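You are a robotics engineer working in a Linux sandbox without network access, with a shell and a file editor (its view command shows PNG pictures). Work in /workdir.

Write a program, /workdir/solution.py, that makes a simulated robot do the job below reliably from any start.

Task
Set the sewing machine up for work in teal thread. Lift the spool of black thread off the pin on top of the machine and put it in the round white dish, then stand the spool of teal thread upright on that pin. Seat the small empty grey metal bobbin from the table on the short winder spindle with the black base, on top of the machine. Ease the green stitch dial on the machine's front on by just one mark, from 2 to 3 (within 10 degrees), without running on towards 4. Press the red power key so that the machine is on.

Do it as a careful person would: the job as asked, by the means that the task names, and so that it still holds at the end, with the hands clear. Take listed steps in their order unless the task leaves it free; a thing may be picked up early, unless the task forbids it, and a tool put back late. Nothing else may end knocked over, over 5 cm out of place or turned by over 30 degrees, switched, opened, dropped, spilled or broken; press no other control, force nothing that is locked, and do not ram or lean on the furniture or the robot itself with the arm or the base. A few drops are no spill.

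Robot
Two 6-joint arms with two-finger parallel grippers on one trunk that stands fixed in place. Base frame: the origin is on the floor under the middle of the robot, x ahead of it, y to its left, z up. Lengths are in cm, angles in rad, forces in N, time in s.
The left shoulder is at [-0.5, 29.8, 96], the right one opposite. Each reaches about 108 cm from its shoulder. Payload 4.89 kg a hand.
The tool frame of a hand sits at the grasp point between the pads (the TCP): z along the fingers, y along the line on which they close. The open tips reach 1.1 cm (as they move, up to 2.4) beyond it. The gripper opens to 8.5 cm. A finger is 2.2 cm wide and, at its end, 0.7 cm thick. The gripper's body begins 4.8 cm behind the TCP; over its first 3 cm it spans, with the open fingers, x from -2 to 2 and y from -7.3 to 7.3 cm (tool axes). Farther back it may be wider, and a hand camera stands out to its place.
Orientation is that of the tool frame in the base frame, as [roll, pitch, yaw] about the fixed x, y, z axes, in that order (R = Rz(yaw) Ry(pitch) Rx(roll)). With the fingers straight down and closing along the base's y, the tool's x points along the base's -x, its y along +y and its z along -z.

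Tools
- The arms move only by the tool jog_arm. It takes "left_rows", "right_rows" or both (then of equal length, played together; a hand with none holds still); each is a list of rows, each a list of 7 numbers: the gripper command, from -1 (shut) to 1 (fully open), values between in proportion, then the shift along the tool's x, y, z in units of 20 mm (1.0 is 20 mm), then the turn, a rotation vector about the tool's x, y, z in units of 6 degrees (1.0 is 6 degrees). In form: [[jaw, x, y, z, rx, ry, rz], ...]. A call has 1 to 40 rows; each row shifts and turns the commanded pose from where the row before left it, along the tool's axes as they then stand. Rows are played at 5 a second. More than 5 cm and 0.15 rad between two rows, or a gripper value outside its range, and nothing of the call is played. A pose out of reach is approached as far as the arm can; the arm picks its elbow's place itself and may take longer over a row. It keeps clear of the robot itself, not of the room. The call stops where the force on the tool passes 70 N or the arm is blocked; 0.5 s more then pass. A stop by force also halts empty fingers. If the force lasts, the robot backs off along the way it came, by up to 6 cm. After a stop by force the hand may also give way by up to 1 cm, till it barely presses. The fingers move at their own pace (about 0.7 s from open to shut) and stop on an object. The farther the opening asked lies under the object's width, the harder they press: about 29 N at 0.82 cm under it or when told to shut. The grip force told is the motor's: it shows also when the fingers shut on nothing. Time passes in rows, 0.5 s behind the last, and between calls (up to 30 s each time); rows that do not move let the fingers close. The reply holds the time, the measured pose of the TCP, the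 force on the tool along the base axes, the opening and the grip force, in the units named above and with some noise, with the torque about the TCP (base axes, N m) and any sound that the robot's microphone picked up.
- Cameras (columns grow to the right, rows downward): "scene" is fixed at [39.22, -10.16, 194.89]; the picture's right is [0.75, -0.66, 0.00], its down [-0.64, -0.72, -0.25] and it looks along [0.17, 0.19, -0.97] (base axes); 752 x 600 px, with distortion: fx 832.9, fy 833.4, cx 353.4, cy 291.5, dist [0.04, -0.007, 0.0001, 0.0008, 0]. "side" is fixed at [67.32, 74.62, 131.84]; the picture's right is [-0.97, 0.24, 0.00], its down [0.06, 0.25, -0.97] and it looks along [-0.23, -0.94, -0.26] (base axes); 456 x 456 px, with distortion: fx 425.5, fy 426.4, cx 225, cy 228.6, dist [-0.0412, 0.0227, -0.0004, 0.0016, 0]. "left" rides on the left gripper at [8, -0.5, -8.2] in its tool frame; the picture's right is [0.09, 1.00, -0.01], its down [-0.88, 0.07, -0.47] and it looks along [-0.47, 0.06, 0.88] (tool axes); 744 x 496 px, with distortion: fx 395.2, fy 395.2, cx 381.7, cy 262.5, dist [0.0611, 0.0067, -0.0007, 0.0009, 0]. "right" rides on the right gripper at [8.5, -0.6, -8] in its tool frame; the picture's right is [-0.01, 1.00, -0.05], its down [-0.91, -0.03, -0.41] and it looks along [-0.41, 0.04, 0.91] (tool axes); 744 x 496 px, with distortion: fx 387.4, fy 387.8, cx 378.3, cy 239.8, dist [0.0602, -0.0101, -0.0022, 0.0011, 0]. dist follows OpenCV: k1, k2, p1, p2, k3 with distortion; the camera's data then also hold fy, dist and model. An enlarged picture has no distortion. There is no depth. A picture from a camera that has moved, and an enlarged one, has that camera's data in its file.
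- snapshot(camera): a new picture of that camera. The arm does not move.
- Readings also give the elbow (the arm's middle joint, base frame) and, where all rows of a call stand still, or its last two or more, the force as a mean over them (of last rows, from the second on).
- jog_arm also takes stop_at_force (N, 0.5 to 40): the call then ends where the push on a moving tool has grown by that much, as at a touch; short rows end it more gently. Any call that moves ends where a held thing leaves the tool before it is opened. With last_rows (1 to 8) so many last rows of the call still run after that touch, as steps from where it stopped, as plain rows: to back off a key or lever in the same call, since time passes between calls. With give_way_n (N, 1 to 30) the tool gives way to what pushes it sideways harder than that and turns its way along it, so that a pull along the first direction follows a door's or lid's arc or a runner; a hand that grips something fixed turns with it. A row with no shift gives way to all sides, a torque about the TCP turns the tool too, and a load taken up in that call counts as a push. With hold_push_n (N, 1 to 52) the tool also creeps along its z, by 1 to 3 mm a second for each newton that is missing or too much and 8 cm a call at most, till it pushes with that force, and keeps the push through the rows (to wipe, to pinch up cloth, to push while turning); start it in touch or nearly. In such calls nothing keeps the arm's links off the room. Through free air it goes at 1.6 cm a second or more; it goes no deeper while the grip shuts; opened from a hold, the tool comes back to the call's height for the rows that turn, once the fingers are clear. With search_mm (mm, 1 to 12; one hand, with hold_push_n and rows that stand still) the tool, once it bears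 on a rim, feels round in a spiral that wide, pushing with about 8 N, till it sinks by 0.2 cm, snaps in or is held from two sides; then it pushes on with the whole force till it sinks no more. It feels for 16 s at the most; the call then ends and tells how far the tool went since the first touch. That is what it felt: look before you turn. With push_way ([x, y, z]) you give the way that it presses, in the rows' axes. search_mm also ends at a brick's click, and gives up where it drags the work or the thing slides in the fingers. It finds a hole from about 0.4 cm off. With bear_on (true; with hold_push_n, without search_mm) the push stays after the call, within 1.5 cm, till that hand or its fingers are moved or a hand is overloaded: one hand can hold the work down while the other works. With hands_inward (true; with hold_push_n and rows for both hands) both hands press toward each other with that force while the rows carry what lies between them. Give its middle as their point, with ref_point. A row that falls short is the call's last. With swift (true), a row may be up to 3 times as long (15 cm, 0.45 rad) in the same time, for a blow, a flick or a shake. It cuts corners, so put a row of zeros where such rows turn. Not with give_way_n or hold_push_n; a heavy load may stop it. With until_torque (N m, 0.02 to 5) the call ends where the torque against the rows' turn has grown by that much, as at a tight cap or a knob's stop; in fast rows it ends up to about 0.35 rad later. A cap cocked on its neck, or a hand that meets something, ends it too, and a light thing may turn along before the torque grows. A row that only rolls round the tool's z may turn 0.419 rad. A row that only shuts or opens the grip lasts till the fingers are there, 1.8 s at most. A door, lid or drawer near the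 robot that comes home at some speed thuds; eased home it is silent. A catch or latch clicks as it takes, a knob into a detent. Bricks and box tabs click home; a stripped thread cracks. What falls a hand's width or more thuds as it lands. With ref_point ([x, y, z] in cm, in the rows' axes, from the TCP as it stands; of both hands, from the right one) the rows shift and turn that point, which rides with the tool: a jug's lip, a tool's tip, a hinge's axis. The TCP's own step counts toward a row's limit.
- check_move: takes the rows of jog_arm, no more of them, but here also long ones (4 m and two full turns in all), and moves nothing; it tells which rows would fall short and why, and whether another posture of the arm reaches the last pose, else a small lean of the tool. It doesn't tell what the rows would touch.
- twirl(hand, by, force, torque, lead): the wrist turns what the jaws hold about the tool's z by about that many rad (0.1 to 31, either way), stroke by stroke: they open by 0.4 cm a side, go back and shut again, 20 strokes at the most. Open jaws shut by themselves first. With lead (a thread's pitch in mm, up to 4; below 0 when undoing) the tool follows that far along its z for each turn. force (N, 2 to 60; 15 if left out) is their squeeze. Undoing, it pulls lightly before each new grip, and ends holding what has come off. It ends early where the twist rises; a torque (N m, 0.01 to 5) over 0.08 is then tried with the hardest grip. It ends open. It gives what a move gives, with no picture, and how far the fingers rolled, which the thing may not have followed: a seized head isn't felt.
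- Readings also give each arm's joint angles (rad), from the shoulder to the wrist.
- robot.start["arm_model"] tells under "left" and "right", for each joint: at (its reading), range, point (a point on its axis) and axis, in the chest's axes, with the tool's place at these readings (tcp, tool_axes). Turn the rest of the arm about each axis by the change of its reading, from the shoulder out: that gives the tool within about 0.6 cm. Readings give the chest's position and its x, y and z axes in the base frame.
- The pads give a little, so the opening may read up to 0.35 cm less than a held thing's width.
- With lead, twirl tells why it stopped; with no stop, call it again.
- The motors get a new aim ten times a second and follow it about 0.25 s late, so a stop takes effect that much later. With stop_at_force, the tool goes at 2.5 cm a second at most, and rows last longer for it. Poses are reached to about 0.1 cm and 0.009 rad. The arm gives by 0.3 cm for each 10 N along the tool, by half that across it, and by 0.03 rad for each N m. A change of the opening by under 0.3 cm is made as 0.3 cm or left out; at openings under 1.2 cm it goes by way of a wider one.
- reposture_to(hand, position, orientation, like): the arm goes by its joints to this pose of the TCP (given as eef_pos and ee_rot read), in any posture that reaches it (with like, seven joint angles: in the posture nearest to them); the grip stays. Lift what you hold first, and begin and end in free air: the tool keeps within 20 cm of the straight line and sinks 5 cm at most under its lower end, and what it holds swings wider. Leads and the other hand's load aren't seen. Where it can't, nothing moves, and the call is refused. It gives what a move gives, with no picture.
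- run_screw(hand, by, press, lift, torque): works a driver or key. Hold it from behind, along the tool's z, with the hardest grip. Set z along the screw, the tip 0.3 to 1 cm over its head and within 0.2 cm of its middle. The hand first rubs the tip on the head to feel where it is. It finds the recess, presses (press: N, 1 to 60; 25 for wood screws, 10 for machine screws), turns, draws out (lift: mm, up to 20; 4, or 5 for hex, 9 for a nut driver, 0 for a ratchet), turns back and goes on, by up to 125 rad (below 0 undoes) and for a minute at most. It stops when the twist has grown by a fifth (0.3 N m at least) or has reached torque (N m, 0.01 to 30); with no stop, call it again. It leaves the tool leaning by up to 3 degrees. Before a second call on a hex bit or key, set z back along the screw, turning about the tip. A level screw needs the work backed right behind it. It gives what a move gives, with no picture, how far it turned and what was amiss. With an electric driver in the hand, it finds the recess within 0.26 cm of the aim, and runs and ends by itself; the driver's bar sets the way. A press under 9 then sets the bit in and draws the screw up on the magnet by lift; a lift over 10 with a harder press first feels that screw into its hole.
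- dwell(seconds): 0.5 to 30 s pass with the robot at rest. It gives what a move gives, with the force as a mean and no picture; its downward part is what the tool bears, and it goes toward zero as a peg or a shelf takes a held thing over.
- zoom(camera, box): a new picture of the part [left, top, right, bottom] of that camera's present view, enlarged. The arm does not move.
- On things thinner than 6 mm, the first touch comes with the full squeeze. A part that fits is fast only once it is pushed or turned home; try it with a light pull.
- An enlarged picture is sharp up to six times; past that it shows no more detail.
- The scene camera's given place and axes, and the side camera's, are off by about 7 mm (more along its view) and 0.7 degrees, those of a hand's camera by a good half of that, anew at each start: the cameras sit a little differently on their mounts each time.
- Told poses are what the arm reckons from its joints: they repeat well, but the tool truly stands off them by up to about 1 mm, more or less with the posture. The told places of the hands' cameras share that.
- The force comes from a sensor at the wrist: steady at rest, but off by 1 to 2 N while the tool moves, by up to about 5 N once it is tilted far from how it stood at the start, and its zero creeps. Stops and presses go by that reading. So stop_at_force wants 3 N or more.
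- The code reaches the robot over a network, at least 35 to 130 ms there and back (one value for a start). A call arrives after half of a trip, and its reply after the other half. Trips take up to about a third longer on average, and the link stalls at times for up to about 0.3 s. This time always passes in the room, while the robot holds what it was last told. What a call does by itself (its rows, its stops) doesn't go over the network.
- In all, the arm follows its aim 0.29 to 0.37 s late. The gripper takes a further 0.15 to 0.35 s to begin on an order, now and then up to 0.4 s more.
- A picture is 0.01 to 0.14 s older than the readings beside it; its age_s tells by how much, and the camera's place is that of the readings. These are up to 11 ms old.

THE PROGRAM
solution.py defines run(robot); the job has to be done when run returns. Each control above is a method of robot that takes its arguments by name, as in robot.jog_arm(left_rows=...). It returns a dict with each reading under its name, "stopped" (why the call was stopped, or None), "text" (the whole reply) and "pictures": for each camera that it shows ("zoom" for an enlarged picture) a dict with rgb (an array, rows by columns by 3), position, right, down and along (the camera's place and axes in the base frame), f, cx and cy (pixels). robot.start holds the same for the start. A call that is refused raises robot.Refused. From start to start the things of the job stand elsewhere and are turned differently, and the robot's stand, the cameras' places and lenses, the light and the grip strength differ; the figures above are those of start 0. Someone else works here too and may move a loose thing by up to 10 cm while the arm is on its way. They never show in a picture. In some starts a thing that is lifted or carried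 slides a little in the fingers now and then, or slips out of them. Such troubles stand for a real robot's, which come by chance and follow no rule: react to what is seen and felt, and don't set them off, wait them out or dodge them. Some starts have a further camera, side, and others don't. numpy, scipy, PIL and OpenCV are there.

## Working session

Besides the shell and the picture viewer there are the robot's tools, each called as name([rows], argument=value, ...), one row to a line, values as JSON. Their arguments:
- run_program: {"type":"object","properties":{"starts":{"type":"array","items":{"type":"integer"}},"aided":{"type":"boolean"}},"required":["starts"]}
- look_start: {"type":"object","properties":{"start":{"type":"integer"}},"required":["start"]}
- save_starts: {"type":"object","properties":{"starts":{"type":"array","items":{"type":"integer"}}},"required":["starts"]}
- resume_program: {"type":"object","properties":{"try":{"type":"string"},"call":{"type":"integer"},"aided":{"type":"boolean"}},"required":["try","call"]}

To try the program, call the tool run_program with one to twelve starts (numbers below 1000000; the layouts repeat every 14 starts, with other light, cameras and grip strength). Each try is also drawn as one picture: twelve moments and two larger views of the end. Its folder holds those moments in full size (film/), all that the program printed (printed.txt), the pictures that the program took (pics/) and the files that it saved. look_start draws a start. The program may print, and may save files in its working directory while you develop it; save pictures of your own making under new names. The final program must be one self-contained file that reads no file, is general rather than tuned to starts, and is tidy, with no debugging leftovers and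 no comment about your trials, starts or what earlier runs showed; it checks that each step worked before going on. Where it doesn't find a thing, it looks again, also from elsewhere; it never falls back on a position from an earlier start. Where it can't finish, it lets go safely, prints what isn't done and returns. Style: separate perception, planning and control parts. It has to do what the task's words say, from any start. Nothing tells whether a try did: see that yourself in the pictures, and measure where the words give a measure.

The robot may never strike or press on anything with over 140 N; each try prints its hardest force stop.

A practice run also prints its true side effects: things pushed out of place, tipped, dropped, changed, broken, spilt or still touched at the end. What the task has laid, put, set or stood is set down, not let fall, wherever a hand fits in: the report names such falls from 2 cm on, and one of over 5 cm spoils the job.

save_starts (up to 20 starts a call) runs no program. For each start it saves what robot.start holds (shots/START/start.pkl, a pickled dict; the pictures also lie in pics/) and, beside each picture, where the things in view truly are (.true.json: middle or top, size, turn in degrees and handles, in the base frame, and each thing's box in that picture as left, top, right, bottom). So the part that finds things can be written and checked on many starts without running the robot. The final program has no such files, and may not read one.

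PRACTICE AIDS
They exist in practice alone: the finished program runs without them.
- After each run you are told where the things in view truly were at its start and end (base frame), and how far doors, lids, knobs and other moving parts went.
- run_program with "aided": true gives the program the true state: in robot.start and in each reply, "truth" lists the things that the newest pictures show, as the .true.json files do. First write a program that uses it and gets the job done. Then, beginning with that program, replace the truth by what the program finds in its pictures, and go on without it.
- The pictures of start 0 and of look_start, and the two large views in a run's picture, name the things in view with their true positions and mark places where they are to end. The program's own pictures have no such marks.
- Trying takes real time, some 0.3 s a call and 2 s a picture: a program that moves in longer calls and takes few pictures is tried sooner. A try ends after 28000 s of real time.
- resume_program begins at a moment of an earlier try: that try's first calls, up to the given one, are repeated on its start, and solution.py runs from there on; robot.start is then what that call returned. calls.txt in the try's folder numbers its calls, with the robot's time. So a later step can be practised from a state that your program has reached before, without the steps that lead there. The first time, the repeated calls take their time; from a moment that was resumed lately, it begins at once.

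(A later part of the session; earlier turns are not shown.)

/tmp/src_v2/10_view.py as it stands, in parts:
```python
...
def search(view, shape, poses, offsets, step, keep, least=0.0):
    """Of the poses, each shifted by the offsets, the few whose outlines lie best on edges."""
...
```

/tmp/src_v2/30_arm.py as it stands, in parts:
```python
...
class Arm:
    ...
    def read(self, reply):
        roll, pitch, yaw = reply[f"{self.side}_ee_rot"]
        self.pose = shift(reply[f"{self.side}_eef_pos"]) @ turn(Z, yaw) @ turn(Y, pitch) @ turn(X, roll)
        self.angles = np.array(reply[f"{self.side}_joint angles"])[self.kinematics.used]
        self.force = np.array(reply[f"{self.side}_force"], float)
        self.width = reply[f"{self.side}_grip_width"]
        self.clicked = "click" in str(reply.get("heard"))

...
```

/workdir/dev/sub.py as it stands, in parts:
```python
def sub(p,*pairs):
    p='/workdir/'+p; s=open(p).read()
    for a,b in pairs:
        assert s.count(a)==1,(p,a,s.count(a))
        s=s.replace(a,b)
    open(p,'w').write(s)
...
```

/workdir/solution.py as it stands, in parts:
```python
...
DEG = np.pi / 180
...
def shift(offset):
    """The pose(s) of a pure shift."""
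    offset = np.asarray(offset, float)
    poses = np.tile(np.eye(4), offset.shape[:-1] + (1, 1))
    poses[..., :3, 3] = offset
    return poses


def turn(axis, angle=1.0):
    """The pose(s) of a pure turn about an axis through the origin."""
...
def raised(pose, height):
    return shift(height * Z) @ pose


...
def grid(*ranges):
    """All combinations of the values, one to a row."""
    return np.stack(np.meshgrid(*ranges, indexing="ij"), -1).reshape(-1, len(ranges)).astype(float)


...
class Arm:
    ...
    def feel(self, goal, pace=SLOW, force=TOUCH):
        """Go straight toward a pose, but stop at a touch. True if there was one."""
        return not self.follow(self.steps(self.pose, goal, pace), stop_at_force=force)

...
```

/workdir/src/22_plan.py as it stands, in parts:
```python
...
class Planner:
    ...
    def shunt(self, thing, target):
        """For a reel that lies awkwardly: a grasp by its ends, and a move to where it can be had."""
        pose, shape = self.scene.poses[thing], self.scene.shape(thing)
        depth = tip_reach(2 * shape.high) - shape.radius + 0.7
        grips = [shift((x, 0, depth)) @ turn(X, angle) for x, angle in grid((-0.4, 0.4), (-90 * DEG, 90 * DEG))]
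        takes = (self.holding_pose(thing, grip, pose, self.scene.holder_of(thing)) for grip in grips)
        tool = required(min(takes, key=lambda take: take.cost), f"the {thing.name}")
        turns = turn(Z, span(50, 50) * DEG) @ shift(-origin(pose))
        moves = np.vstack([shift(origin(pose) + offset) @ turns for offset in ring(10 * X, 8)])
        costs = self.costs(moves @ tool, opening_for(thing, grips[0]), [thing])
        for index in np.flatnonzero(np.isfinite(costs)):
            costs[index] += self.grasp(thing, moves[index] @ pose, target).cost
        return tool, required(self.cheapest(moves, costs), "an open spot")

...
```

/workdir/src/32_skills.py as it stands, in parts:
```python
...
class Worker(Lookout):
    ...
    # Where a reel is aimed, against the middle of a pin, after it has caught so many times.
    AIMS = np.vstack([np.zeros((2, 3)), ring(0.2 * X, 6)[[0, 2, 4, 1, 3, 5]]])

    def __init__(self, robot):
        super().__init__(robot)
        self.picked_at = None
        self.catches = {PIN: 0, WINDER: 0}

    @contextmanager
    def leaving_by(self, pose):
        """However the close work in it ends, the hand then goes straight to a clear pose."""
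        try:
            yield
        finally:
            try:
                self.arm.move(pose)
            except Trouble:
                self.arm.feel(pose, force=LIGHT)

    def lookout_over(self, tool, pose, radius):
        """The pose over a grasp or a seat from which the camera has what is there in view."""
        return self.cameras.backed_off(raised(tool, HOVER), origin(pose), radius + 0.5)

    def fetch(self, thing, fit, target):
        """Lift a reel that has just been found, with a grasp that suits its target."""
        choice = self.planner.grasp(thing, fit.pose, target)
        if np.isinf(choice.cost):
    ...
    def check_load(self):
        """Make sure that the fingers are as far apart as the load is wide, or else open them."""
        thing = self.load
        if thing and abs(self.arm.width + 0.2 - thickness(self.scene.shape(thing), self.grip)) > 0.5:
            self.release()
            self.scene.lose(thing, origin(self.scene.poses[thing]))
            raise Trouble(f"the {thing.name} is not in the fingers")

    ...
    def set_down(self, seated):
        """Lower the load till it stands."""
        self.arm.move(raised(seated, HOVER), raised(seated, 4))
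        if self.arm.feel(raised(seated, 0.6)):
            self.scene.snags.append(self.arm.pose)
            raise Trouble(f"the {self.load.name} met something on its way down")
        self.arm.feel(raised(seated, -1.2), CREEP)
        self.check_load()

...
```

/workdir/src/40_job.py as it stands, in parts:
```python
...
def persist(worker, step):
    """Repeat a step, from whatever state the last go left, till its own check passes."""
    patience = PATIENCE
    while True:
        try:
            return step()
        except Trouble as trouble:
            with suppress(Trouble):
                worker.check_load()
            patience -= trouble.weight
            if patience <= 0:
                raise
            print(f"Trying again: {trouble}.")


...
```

View /workdir/runs/016_start0/fits1.jpg

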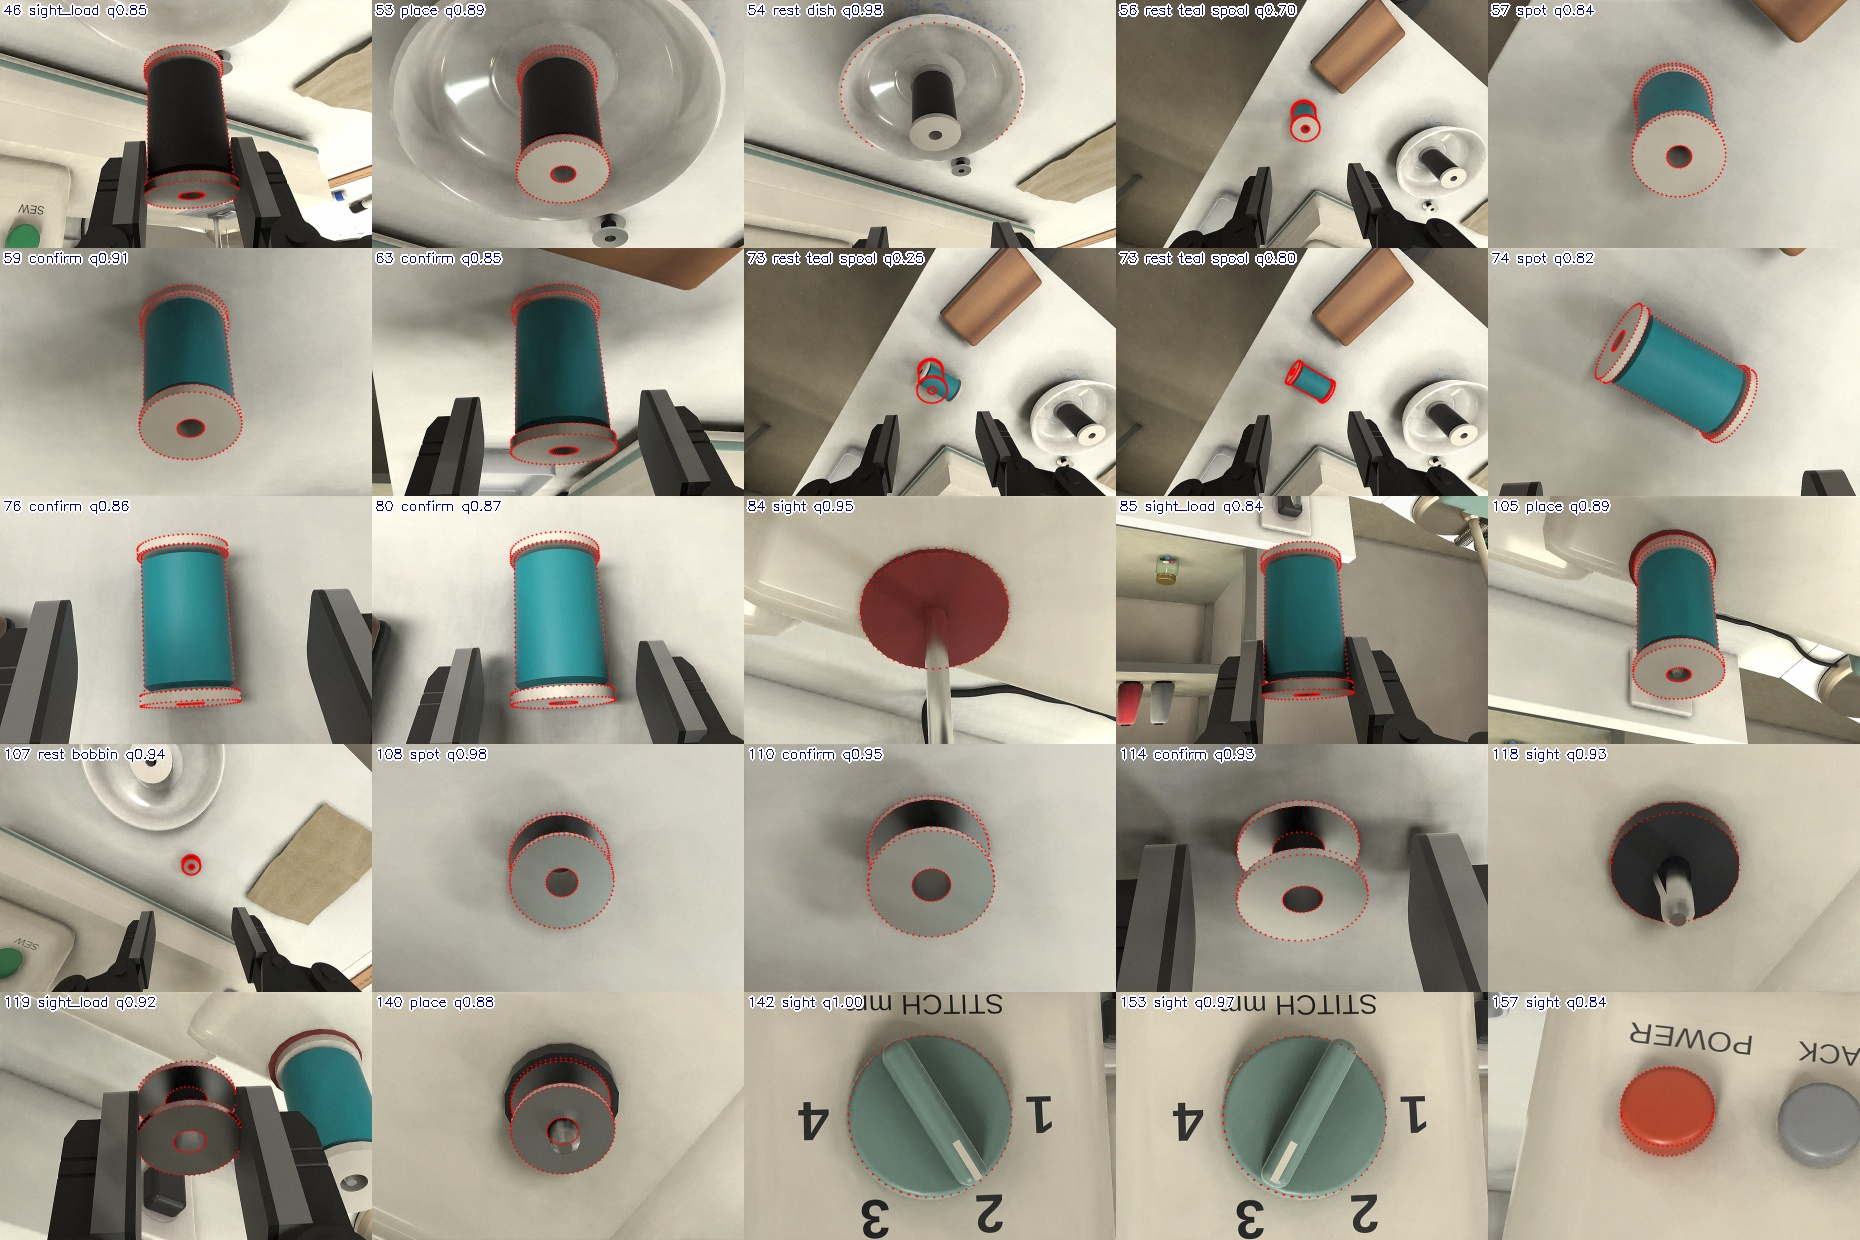

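```bash
cd /workdir/runs && sed -n 72,135p 016_start11/log.txt | cut -c1-230; grep -l "left the tool" */log.txt; grep -h "sight_load" 0{08,09,10,11,12,14,15,16}_*/log.txt | sed 's/.*d \[/[/' | tr -d '[]' | awk '{d=sqrt($1*$1+$2*$2+$3*$3); printf "%.2f %.1f\n", d, $5}' | sort -n | tail -12 | tr '\n' ';'
```

```text
[54]   resting dish 2 (False,) {} [([46.7, 11.7, 79.1], 0.59), ([45.9, 10.4, 79.1], 0.52)] cpu 0.10
[55] travel sweep 11   [ 64.76 -15.2   93.07] err [-0.05  0.   -0.21] az59 tilt10 F [-0.3 -0.1 -1.1] w 5.04
[56]   resting teal spool 13 (False,) {} [([68.0, -10.8, 81.6], 0.74), ([69.6, -7.3, 81.6], 0.05), ([74.5, -15.2, 81.6], 0.04)] cpu 0.50
[57]   locate spot r1.540 q 0.87 [ 67.98 -10.8   81.62] d [ 0.    0.04 -0.02] lean 0.00
[58] travel sweep 6   [ 67.56 -11.34  92.2 ] err [-0.   -0.01 -0.03] az52 tilt30 F [-0.7 -1.  -0.5] w 5.04
[59]   locate confirm r1.540 q 0.83 [ 68.03 -10.82  81.6 ] d [ 0.05 -0.02 -0.02] lean 0.00
[60] pick move 5   [ 67.52 -11.43  88.89] err [-0.01  0.    0.04] az52 tilt30 F [-1.  -1.1 -0.4] w 5.04
[61] pick feel 9 {'stop_at_force': 5.0}  [ 67.53 -11.42  85.47] err [0.   0.01 0.02] az52 tilt30 F [-0.8 -0.8 -0.4] w 5.04
[62] pick feel 4 {'stop_at_force': 5.0}  [ 67.52 -11.42  84.81] err [-0.01  0.01 -0.04] az51 tilt29 F [-0.7 -1.3 -0.3] w 5.04
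[63]   locate confirm r1.540 q 0.83 [ 67.98 -10.81  81.58] d [ 0.04  0.1  -0.16] lean 0.00
[64] pick set_opening 2   [ 67.52 -11.43  84.81] err [ 0.   -0.01  0.  ] az51 tilt29 F [-0.6 -1.3  0. ] w 3.04
[65] leaving_by move 7   [ 67.53 -11.4   92.4 ] err [0.   0.03 0.05] az52 tilt29 F [-0.6 -1.  -1.5] w 3.04
[65] tip cost 12.89
[66] travel sweep 22   [ 69.74 -12.47  92.68] err [-0.01 -0.05 -0.03] az-40 tilt29 F [-0.1  0.4 -0.9] w 3.00
[67]      * jog_arm {'stopped': 'stopped in row 18 (right hand): the held thing left the tool; the commanded pose is now th'}
[67] fetch feel 20 {'stop_at_force': 5.0} STOP [ 69.71 -12.42  85.73] err [-0.04 -0.    1.02] az-40 tilt29 F [ 0.4  0.4 -0.7] w 0.00
[68] fetch set_opening 2   [ 69.71 -12.42  85.72] err [ 0.    0.   -0.01] az-40 tilt29 F [ 0.8  0.3 -0.4] w 6.04
[69] fetch move 6   [ 69.74 -12.43  92.69] err [-0.01 -0.01 -0.02] az-40 tilt29 F [ 0.2  0.3 -1.3] w 6.04
[70] fetch set_opening 2   [ 69.74 -12.44  92.69] err [ 0.   -0.01  0.  ] az-40 tilt29 F [ 0.3  0.1 -1.5] w 0.00
[71] release set_opening 2   [ 69.74 -12.43  92.69] err [0.   0.01 0.  ] az-40 tilt29 F [ 0.5  0.1 -1.5] w 5.04
[71] TROUBLE the teal spool is not in the fingers
[72] travel sweep 22   [ 64.83 -15.29  91.87] err [0.06 0.01 0.06] az60 tilt10 F [-0.4 -0.4 -0.7] w 5.04
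[73]   resting teal spool 13 (False,) {} [([65.3, -10.5, 81.6], 0.78), ([67.2, -6.7, 81.6], 0.05), ([74.7, -11.3, 81.6], 0.04)] cpu 0.55
[74]   locate spot r1.544 q 0.86 [ 65.27 -10.42  81.59] d [ 0.01  0.06 -0.05] lean 0.00
[75] travel sweep 8   [ 64.61 -10.84  92.17] err [-0.02 -0.04  0.02] az30 tilt35 F [-0.9 -1.4 -0.4] w 5.04
[76]   locate confirm r1.544 q 0.83 [ 65.35 -10.43  81.58] d [ 0.08 -0.01 -0.01] lean 0.00
[77] pick move 5   [ 64.63 -10.87  88.71] err [ 0.02  0.01 -0.05] az31 tilt34 F [-0.8 -1.6 -0.4] w 5.04
[78] pick feel 9 {'stop_at_force': 5.0}  [ 64.65 -10.85  85.37] err [0.04 0.03 0.01] az30 tilt35 F [-0.8 -1.2 -0.1] w 5.04
[79] pick feel 4 {'stop_at_force': 5.0}  [ 64.51 -10.92  84.8 ] err [-0.1  -0.04  0.04] az30 tilt35 F [-0.7 -1.3 -0.2] w 5.04
[80]   locate confirm r1.544 q 0.73 [ 65.31 -10.4   81.61] d [ 0.07  0.1  -0.09] lean 0.00
[81] pick set_opening 2   [ 64.51 -10.92  84.8 ] err [0. 0. 0.] az30 tilt35 F [-0.7 -1.6  0.3] w 3.08
[82] leaving_by move 6   [ 64.64 -10.84  92.26] err [0.03 0.04 0.  ] az31 tilt34 F [-1.1 -1.4 -1.1] w 3.08
[83]      * jog_arm {'stopped': 'stopped in row 9 (right hand): the held thing left the tool; the commanded pose is now the', 'heard': 'thud'}
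[83] travel sweep 21  STOP [ 63.19 -12.18 114.09] err [-13.45 -20.77  -5.71] az31 tilt34 F [-1.2 -1.1 -0.8] w 0.00
[83] TROUBLE the arm was held up on its way
[84] release set_opening 2   [ 63.19 -12.16 114.1 ] err [0.   0.02 0.01] az31 tilt34 F [-1.4 -1.3 -0.8] w 5.04
[84] TROUBLE the teal spool is not in the fingers
[85] travel sweep 9   [ 61.64 -14.41  92.59] err [-0.04 -0.04  0.02] az60 tilt0 F [ 0.5  0.1 -0.7] w 5.04
[86]   resting teal spool 13 (False,) {} [([61.6, -5.3, 81.6], 0.36), ([60.9, -8.0, 81.6], 0.14), ([60.3, -4.5, 81.6], 0.08)] cpu 0.49
[87]   locate spot r1.538 q 0.19 [62.31 -6.75 82.12] d [ 0.66 -1.41  0.48] lean 0.00
[87]   resting teal spool 13 (True,) {} [([61.5, -6.7, 80.7], 0.8), ([69.3, -22.9, 80.7], 0.08), ([53.2, -22.1, 80.7], 0.06)] cpu 1.44
[88]   locate spot r1.538 q 0.88 [61.48 -6.69 80.67] d [-0.02  0.05 -0.  ] lean 0.22
[89] travel sweep 5   [58.77 -8.61 93.08] err [-0.    0.01 -0.02] az45 tilt0 F [ 0.5 -0.1 -0.9] w 5.04
[90]   resting teal spool 13 (False,) {} [([61.9, -6.3, 81.6], 0.27), ([60.5, -7.0, 81.6], 0.12), ([50.6, 3.7, 81.6], 0.06)] cpu 0.52
[90]   resting teal spool 13 (True,) {} [([61.5, -6.6, 80.7], 0.84), ([53.4, -9.3, 80.7], 0.08), ([48.3, -7.5, 80.7], 0.07)] cpu 1.44
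[91]   locate spot r1.538 q 0.85 [61.47 -6.62 80.71] d [-0.02  0.01  0.03] lean 0.26
[92] travel sweep 36   [59.49 -8.83 89.02] err [ 0.06 -0.04  0.  ] az-133 tilt50 F [-1.5 -1.9  0.1] w 5.04
[93]   locate confirm r1.538 q 0.85 [61.56 -6.6  80.69] d [ 0.09  0.02 -0.02] lean 0.00
[94] pick move 5   [59.43 -8.79 85.38] err [-0.1  -0.05  0.05] az-133 tilt49 F [-1.4 -1.5 -0.3] w 5.04
[95] pick feel 9 {'stop_at_force': 5.0}  [59.55 -8.65 81.92] err [ 0.02  0.09 -0.01] az-133 tilt49 F [-1.5 -1.5 -0.4] w 5.04
[96] pick feel 3 {'stop_at_force': 5.0}  [59.53 -8.74 81.45] err [ 0.   -0.    0.12] az-132 tilt49 F [-0.1 -0.8  3.7] w 5.04
[97]   locate confirm r1.538 q 0.84 [61.5  -6.58 80.66] d [-0.07 -0.02  0.13] lean 0.00
[98] pick set_opening 2   [59.48 -8.72 81.54] err [-0.05  0.02  0.09] az-132 tilt49 F [-2.1 -1.7  4.6] w 3.08
[99] leaving_by move 6   [59.6  -8.75 88.61] err [ 0.07 -0.01 -0.22] az-132 tilt49 F [-1.3 -2.  -1.1] w 3.08
[100] travel sweep 39   [ 76.8    8.43 119.79] err [ 0.21 -0.13  0.05] az29 tilt39 F [-1.2 -1.5 -0.4] w 3.00
[101]   locate sight r1.680 q 0.91 [ 77.34   8.87 106.8 ] d [ 0.06 -0.09  0.06] lean 0.00
[102]   locate sight_load r1.550 q 0.81 [ 77.82   9.   116.86] d [0.34 0.17 0.06] lean 4.86
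[103] thread_onto move 4   [ 76.55   8.46 117.76] err [-0.03  0.02 -0.01] az30 tilt35 F [-0.8 -1.3 -0.5] w 3.00
[104] thread_onto move 2   [ 76.57   8.44 117.44] err [-0.01 -0.    0.02] az30 tilt35 F [-1.  -1.5 -0.2] w 3.00
[105] nudge move 2   [ 76.56   8.42 117.34] err [-0.01 -0.02  0.  ] az30 tilt35 F [-1.1 -1.4 -0.4] w 3.00
[106] nudge move 2   [ 76.56   8.45 117.23] err [ 0.    0.03 -0.01] az30 tilt35 F [-1.  -1.3 -0.6] w 3.00
[107] nudge move 2   [ 76.58   8.43 117.11] err [ 0.02 -0.02 -0.02] az30 tilt35 F [-1.1 -1.2 -0.4] w 3.00
[108] nudge move 2   [ 76.56   8.44 117.02] err [-0.02  0.01  0.01] az30 tilt35 F [-1.2 -1.5 -0.2] w 3.00
[109] nudge move 2   [ 76.55   8.44 116.93] err [-0.01  0.    0.01] az30 tilt35 F [-1.2 -1.3 -0.4] w 3.00
016_start11/log.txt
0.20 0.3;0.20 0.8;0.20 3.9;0.21 0.4;0.21 1.2;0.23 0.2;0.24 1.9;0.25 0.1;0.25 0.2;0.31 0.5;0.38 4.9;0.39 13.7;
```

```bash
cd /workdir/runs && python - <<'EOF'
import glob,re,numpy as np
for f in sorted(glob.glob('0*/log.txt')):
    if int(f[:3])<8: continue
    L=open(f).read().split('\n'); out=[]; w0=None
    for i,l in enumerate(L):
        m=re.search(r'tilt(\d+) .* w (\S+)$',l)
        if m: w=float(m[2])
        if 'pick set_opening' in l: w0=w; t=m[1]
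        m=re.search(r'sight_load r(\S+) q (\S+) .* d \[(.*)\] lean (\S+)',l)
        if m: out.append('t%s %.2f>%.2f d%.2f l%.1f'%(t,w0,w,np.linalg.norm(np.array(m[3].split(),float)),float(m[4])))
    print(f[:-8].ljust(13),' | '.join(out))
EOF
```

```text
008_start0    
009_start1    
009_start2    
009_start3    
009_start4    
009_start7    
009_start8    
010_start10   t30 3.08>3.08 d0.08 l0.1 | t29 3.04>3.04 d0.04 l0.1 | t9 2.03>2.03 d0.04 l0.5
010_start11   t34 3.08>3.08 d0.15 l0.3 | t29 3.00>3.00 d0.20 l0.2 | t9 2.03>1.99 d0.21 l1.2
010_start12   t30 3.08>3.08 d0.09 l0.3 | t30 3.08>3.08 d0.15 l0.7 | t15 2.05>2.00 d0.13 l1.9
010_start13   t30 3.07>3.07 d0.06 l0.2 | t30 3.07>3.07 d0.14 l0.2 | t14 2.03>2.03 d0.20 l0.3
010_start22   t34 3.08>3.08 d0.05 l0.2 | t35 3.05>3.05 d0.02 l0.6 | t19 2.05>2.05 d0.17 l0.2
010_start5    t30 3.08>3.08 d0.13 l0.2 | t30 3.08>3.08 d0.04 l0.1 | t14 2.05>2.05 d0.09 l0.3
010_start6    t30 3.08>3.08 d0.07 l0.5 | t29 3.08>3.08 d0.08 l0.3 | t14 2.00>2.00 d0.05 l0.6
010_start9    t34 3.08>3.08 d0.05 l0.1 | t35 3.08>3.04 d0.14 l0.9 | t19 2.04>2.04 d0.09 l0.3
011_start101  t30 3.08>3.08 d0.02 l0.4 | t30 3.04>3.04 d0.03 l0.5 | t14 1.99>1.99 d0.23 l0.2
011_start102  t29 3.08>3.08 d0.03 l0.3 | t19 3.04>3.04 d0.10 l0.4 | t14 2.05>2.05 d0.06 l0.3
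011_start103  t30 3.07>3.07 d0.03 l0.1 | t30 3.07>3.07 d0.10 l0.7 | t15 1.98>1.98 d0.16 l0.4
011_start104  t29 3.08>3.08 d0.05 l0.1 | t30 3.08>3.08 d0.12 l0.3 | t15 2.05>2.05 d0.05 l0.2
011_start105  t30 3.08>3.08 d0.17 l2.2 | t29 3.08>3.08 d0.19 l0.5 | t20 2.00>2.00 d0.12 l0.3
011_start106  t35 3.08>3.08 d0.31 l0.5 | t34 3.05>3.05 d0.06 l0.5 | t19 2.05>2.05 d0.04 l0.4
011_start107  t34 3.10>3.10 d0.03 l0.2 | t35 3.02>3.02 d0.08 l0.5 | t19 2.05>2.02 d0.07 l1.0
011_start108  t30 3.08>3.08 d0.07 l0.2 | t29 3.08>3.08 d0.11 l0.2 | t9 2.04>2.04 d0.04 l0.4
011_start109  t30 3.07>3.07 d0.03 l0.5 | t30 3.00>3.00 d0.07 l0.5 | t9 2.05>2.05 d0.25 l0.2
011_start110  t30 3.10>3.10 d0.10 l0.8 | t25 3.10>3.02 d0.15 l0.4 | t14 2.05>2.05 d0.11 l0.4
011_start111  t29 3.07>3.07 d0.02 l0.3 | t30 3.07>3.05 d0.16 l0.7 | t15 2.04>2.04 d0.02 l0.2
011_start112  t30 3.08>3.04 d0.05 l0.7 | t29 3.08>3.08 d0.03 l0.7 | t10 2.03>2.03 d0.04 l0.3
012_start101  t29 3.08>3.04 d0.09 l1.2 | t30 3.08>3.01 d0.12 l0.6 | t15 1.99>1.99 d0.13 l1.5
012_start113  t30 3.07>3.07 d0.04 l0.2 | t30 3.00>3.00 d0.17 l0.4 | t15 2.04>2.04 d0.08 l0.2
012_start114  t29 3.08>3.08 d0.20 l3.9 | t30 3.08>3.05 d0.20 l0.8 | t15 2.05>2.00 d0.17 l1.1
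013_start10   t29 3.08>3.08 d0.49 l1.7 | t30 3.08>3.08 d1.24 l0.3 | t30 3.08>3.08 d0.04 l0.0 | t9 2.03>2.03 d0.05 l0.4
013_start12   t29 3.08>3.08 d0.14 l0.2
013_start3    t29 3.08>3.08 d0.09 l0.1
013_start6    t29 3.08>3.08 d0.07 l0.3 | t55 3.08>3.08 d0.06 l0.8
014_start13   t44 3.01>3.01 d0.16 l1.9 | t54 3.07>3.07 d0.09 l0.8 | t15 2.03>2.03 d0.25 l0.1 | t15 2.03>2.03 d0.05 l0.2 | t15 2.03>2.03 d0.03 l0.1 | t15 2.03>2.03 d0.02 l0.2 | t15 2.03>2.03 d0.05 l0.1
014_start2    
014_start8    t31 3.08>3.08 d0.39 l13.7 | t31 3.08>3.08 d0.14 l0.7 | t50 3.04>3.01 d0.10 l2.5 | t20 2.03>2.00 d0.18 l1.3 | t20 2.03>2.00 d0.02 l0.0 | t20 2.03>2.00 d0.04 l0.1 | t20 2.03>2.00 d0.04 l0.1
014_start9    
015_start2    t50 3.11>3.11 d0.16 l1.8 | t55 3.08>3.04 d0.11 l1.3 | t14 2.03>1.99 d0.19 l0.5
015_start5    t50 3.00>3.00 d0.08 l0.7 | t50 3.08>3.08 d0.16 l0.7 | t15 2.05>2.05 d0.19 l0.7
015_start9    t44 3.04>3.04 d0.24 l1.9 | t55 3.08>3.08 d0.15 l0.3
016_start0    t29 3.07>3.07 d0.04 l0.1 | t50 3.07>3.07 d0.07 l0.9 | t9 2.03>2.03 d0.12 l0.5
016_start11   t30 3.08>3.04 d0.12 l0.3 | t49 3.08>3.00 d0.38 l4.9 | t10 2.03>2.03 d0.21 l0.4
016_start9    t35 3.08>3.08 d0.07 l0.4 | t49 3.08>3.00 d0.13 l2.8 | t20 1.99>1.99 d0.05 l0.6
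```

```bash
cd /workdir/dev && cat > e1.py <<'EOF'
from sub import *
sub('src/32_skills.py',
 ('''    @contextmanager
    def leaving_by(self, pose):''','''    @contextmanager
    def minding_load(self):
        """After any trouble in it, first see whether the load is still in the fingers."""
        try:
            yield
        except Trouble:
            self.check_load()
            raise

    @contextmanager
    def leaving_by(self, pose):'''),
 ('''        try:
            yield
        finally:
''','''        try:
            with self.minding_load():
                yield
        finally:
'''),
 ('''        if self.arm.feel(raised(seated, 0.6)):
''','''        if self.arm.feel(raised(seated, 0.6)):
            self.check_load()
'''))
sub('src/40_job.py',('''            return step()
        except Trouble as trouble:
            with suppress(Trouble):
                worker.check_load()
''','''            with worker.minding_load():
                return step()
        except Trouble as trouble:
'''))
sub('src/22_plan.py',('''        grips = [shift((x, 0, depth)) @ turn(X, angle) for x, angle in grid((-0.4, 0.4), (-90 * DEG, 90 * DEG))]
''','''        grips = [shift((x, 0, depth)) @ turn(X, angle * DEG) for x, angle in grid((-0.4, 0.4), (-90, 90))]
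'''))
EOF
python e1.py; rm e1.py; ./build.sh final; cd ..; awk 'length>108{print FILENAME": "FNR": "length}' solution.py; python -m pyflakes solution.py 2>&1 | head; python -m pycodestyle --max-line-length=110 solution.py 2>&1 | head; python - <<'EOF'
import ast,re,collections
s=open('/workdir/solution.py').read(); t=ast.parse(s)
names=set()
for n in ast.walk(t):
    if isinstance(n,(ast.FunctionDef,ast.ClassDef)): names.add(n.name)
    elif isinstance(n,ast.Name) and isinstance(n.ctx,ast.Store): names.add(n.id)
    elif isinstance(n,ast.Attribute) and isinstance(n.ctx,ast.Store): names.add(n.attr)
    elif isinstance(n,ast.alias): names.add(n.asname or n.name)
    elif isinstance(n,ast.arg): names.add(n.arg)
c=collections.Counter(re.findall(r'\w+',s))
print([n for n in names if c[n]<2])
EOF
dev/build.sh
```

```text
1668 solution.py
solution.py: 702: 110
solution.py: 907: 109
solution.py: 1185: 110
python3.13: No module named pyflakes
python3.13: No module named pycodestyle
['run']
1736 solution.py
```

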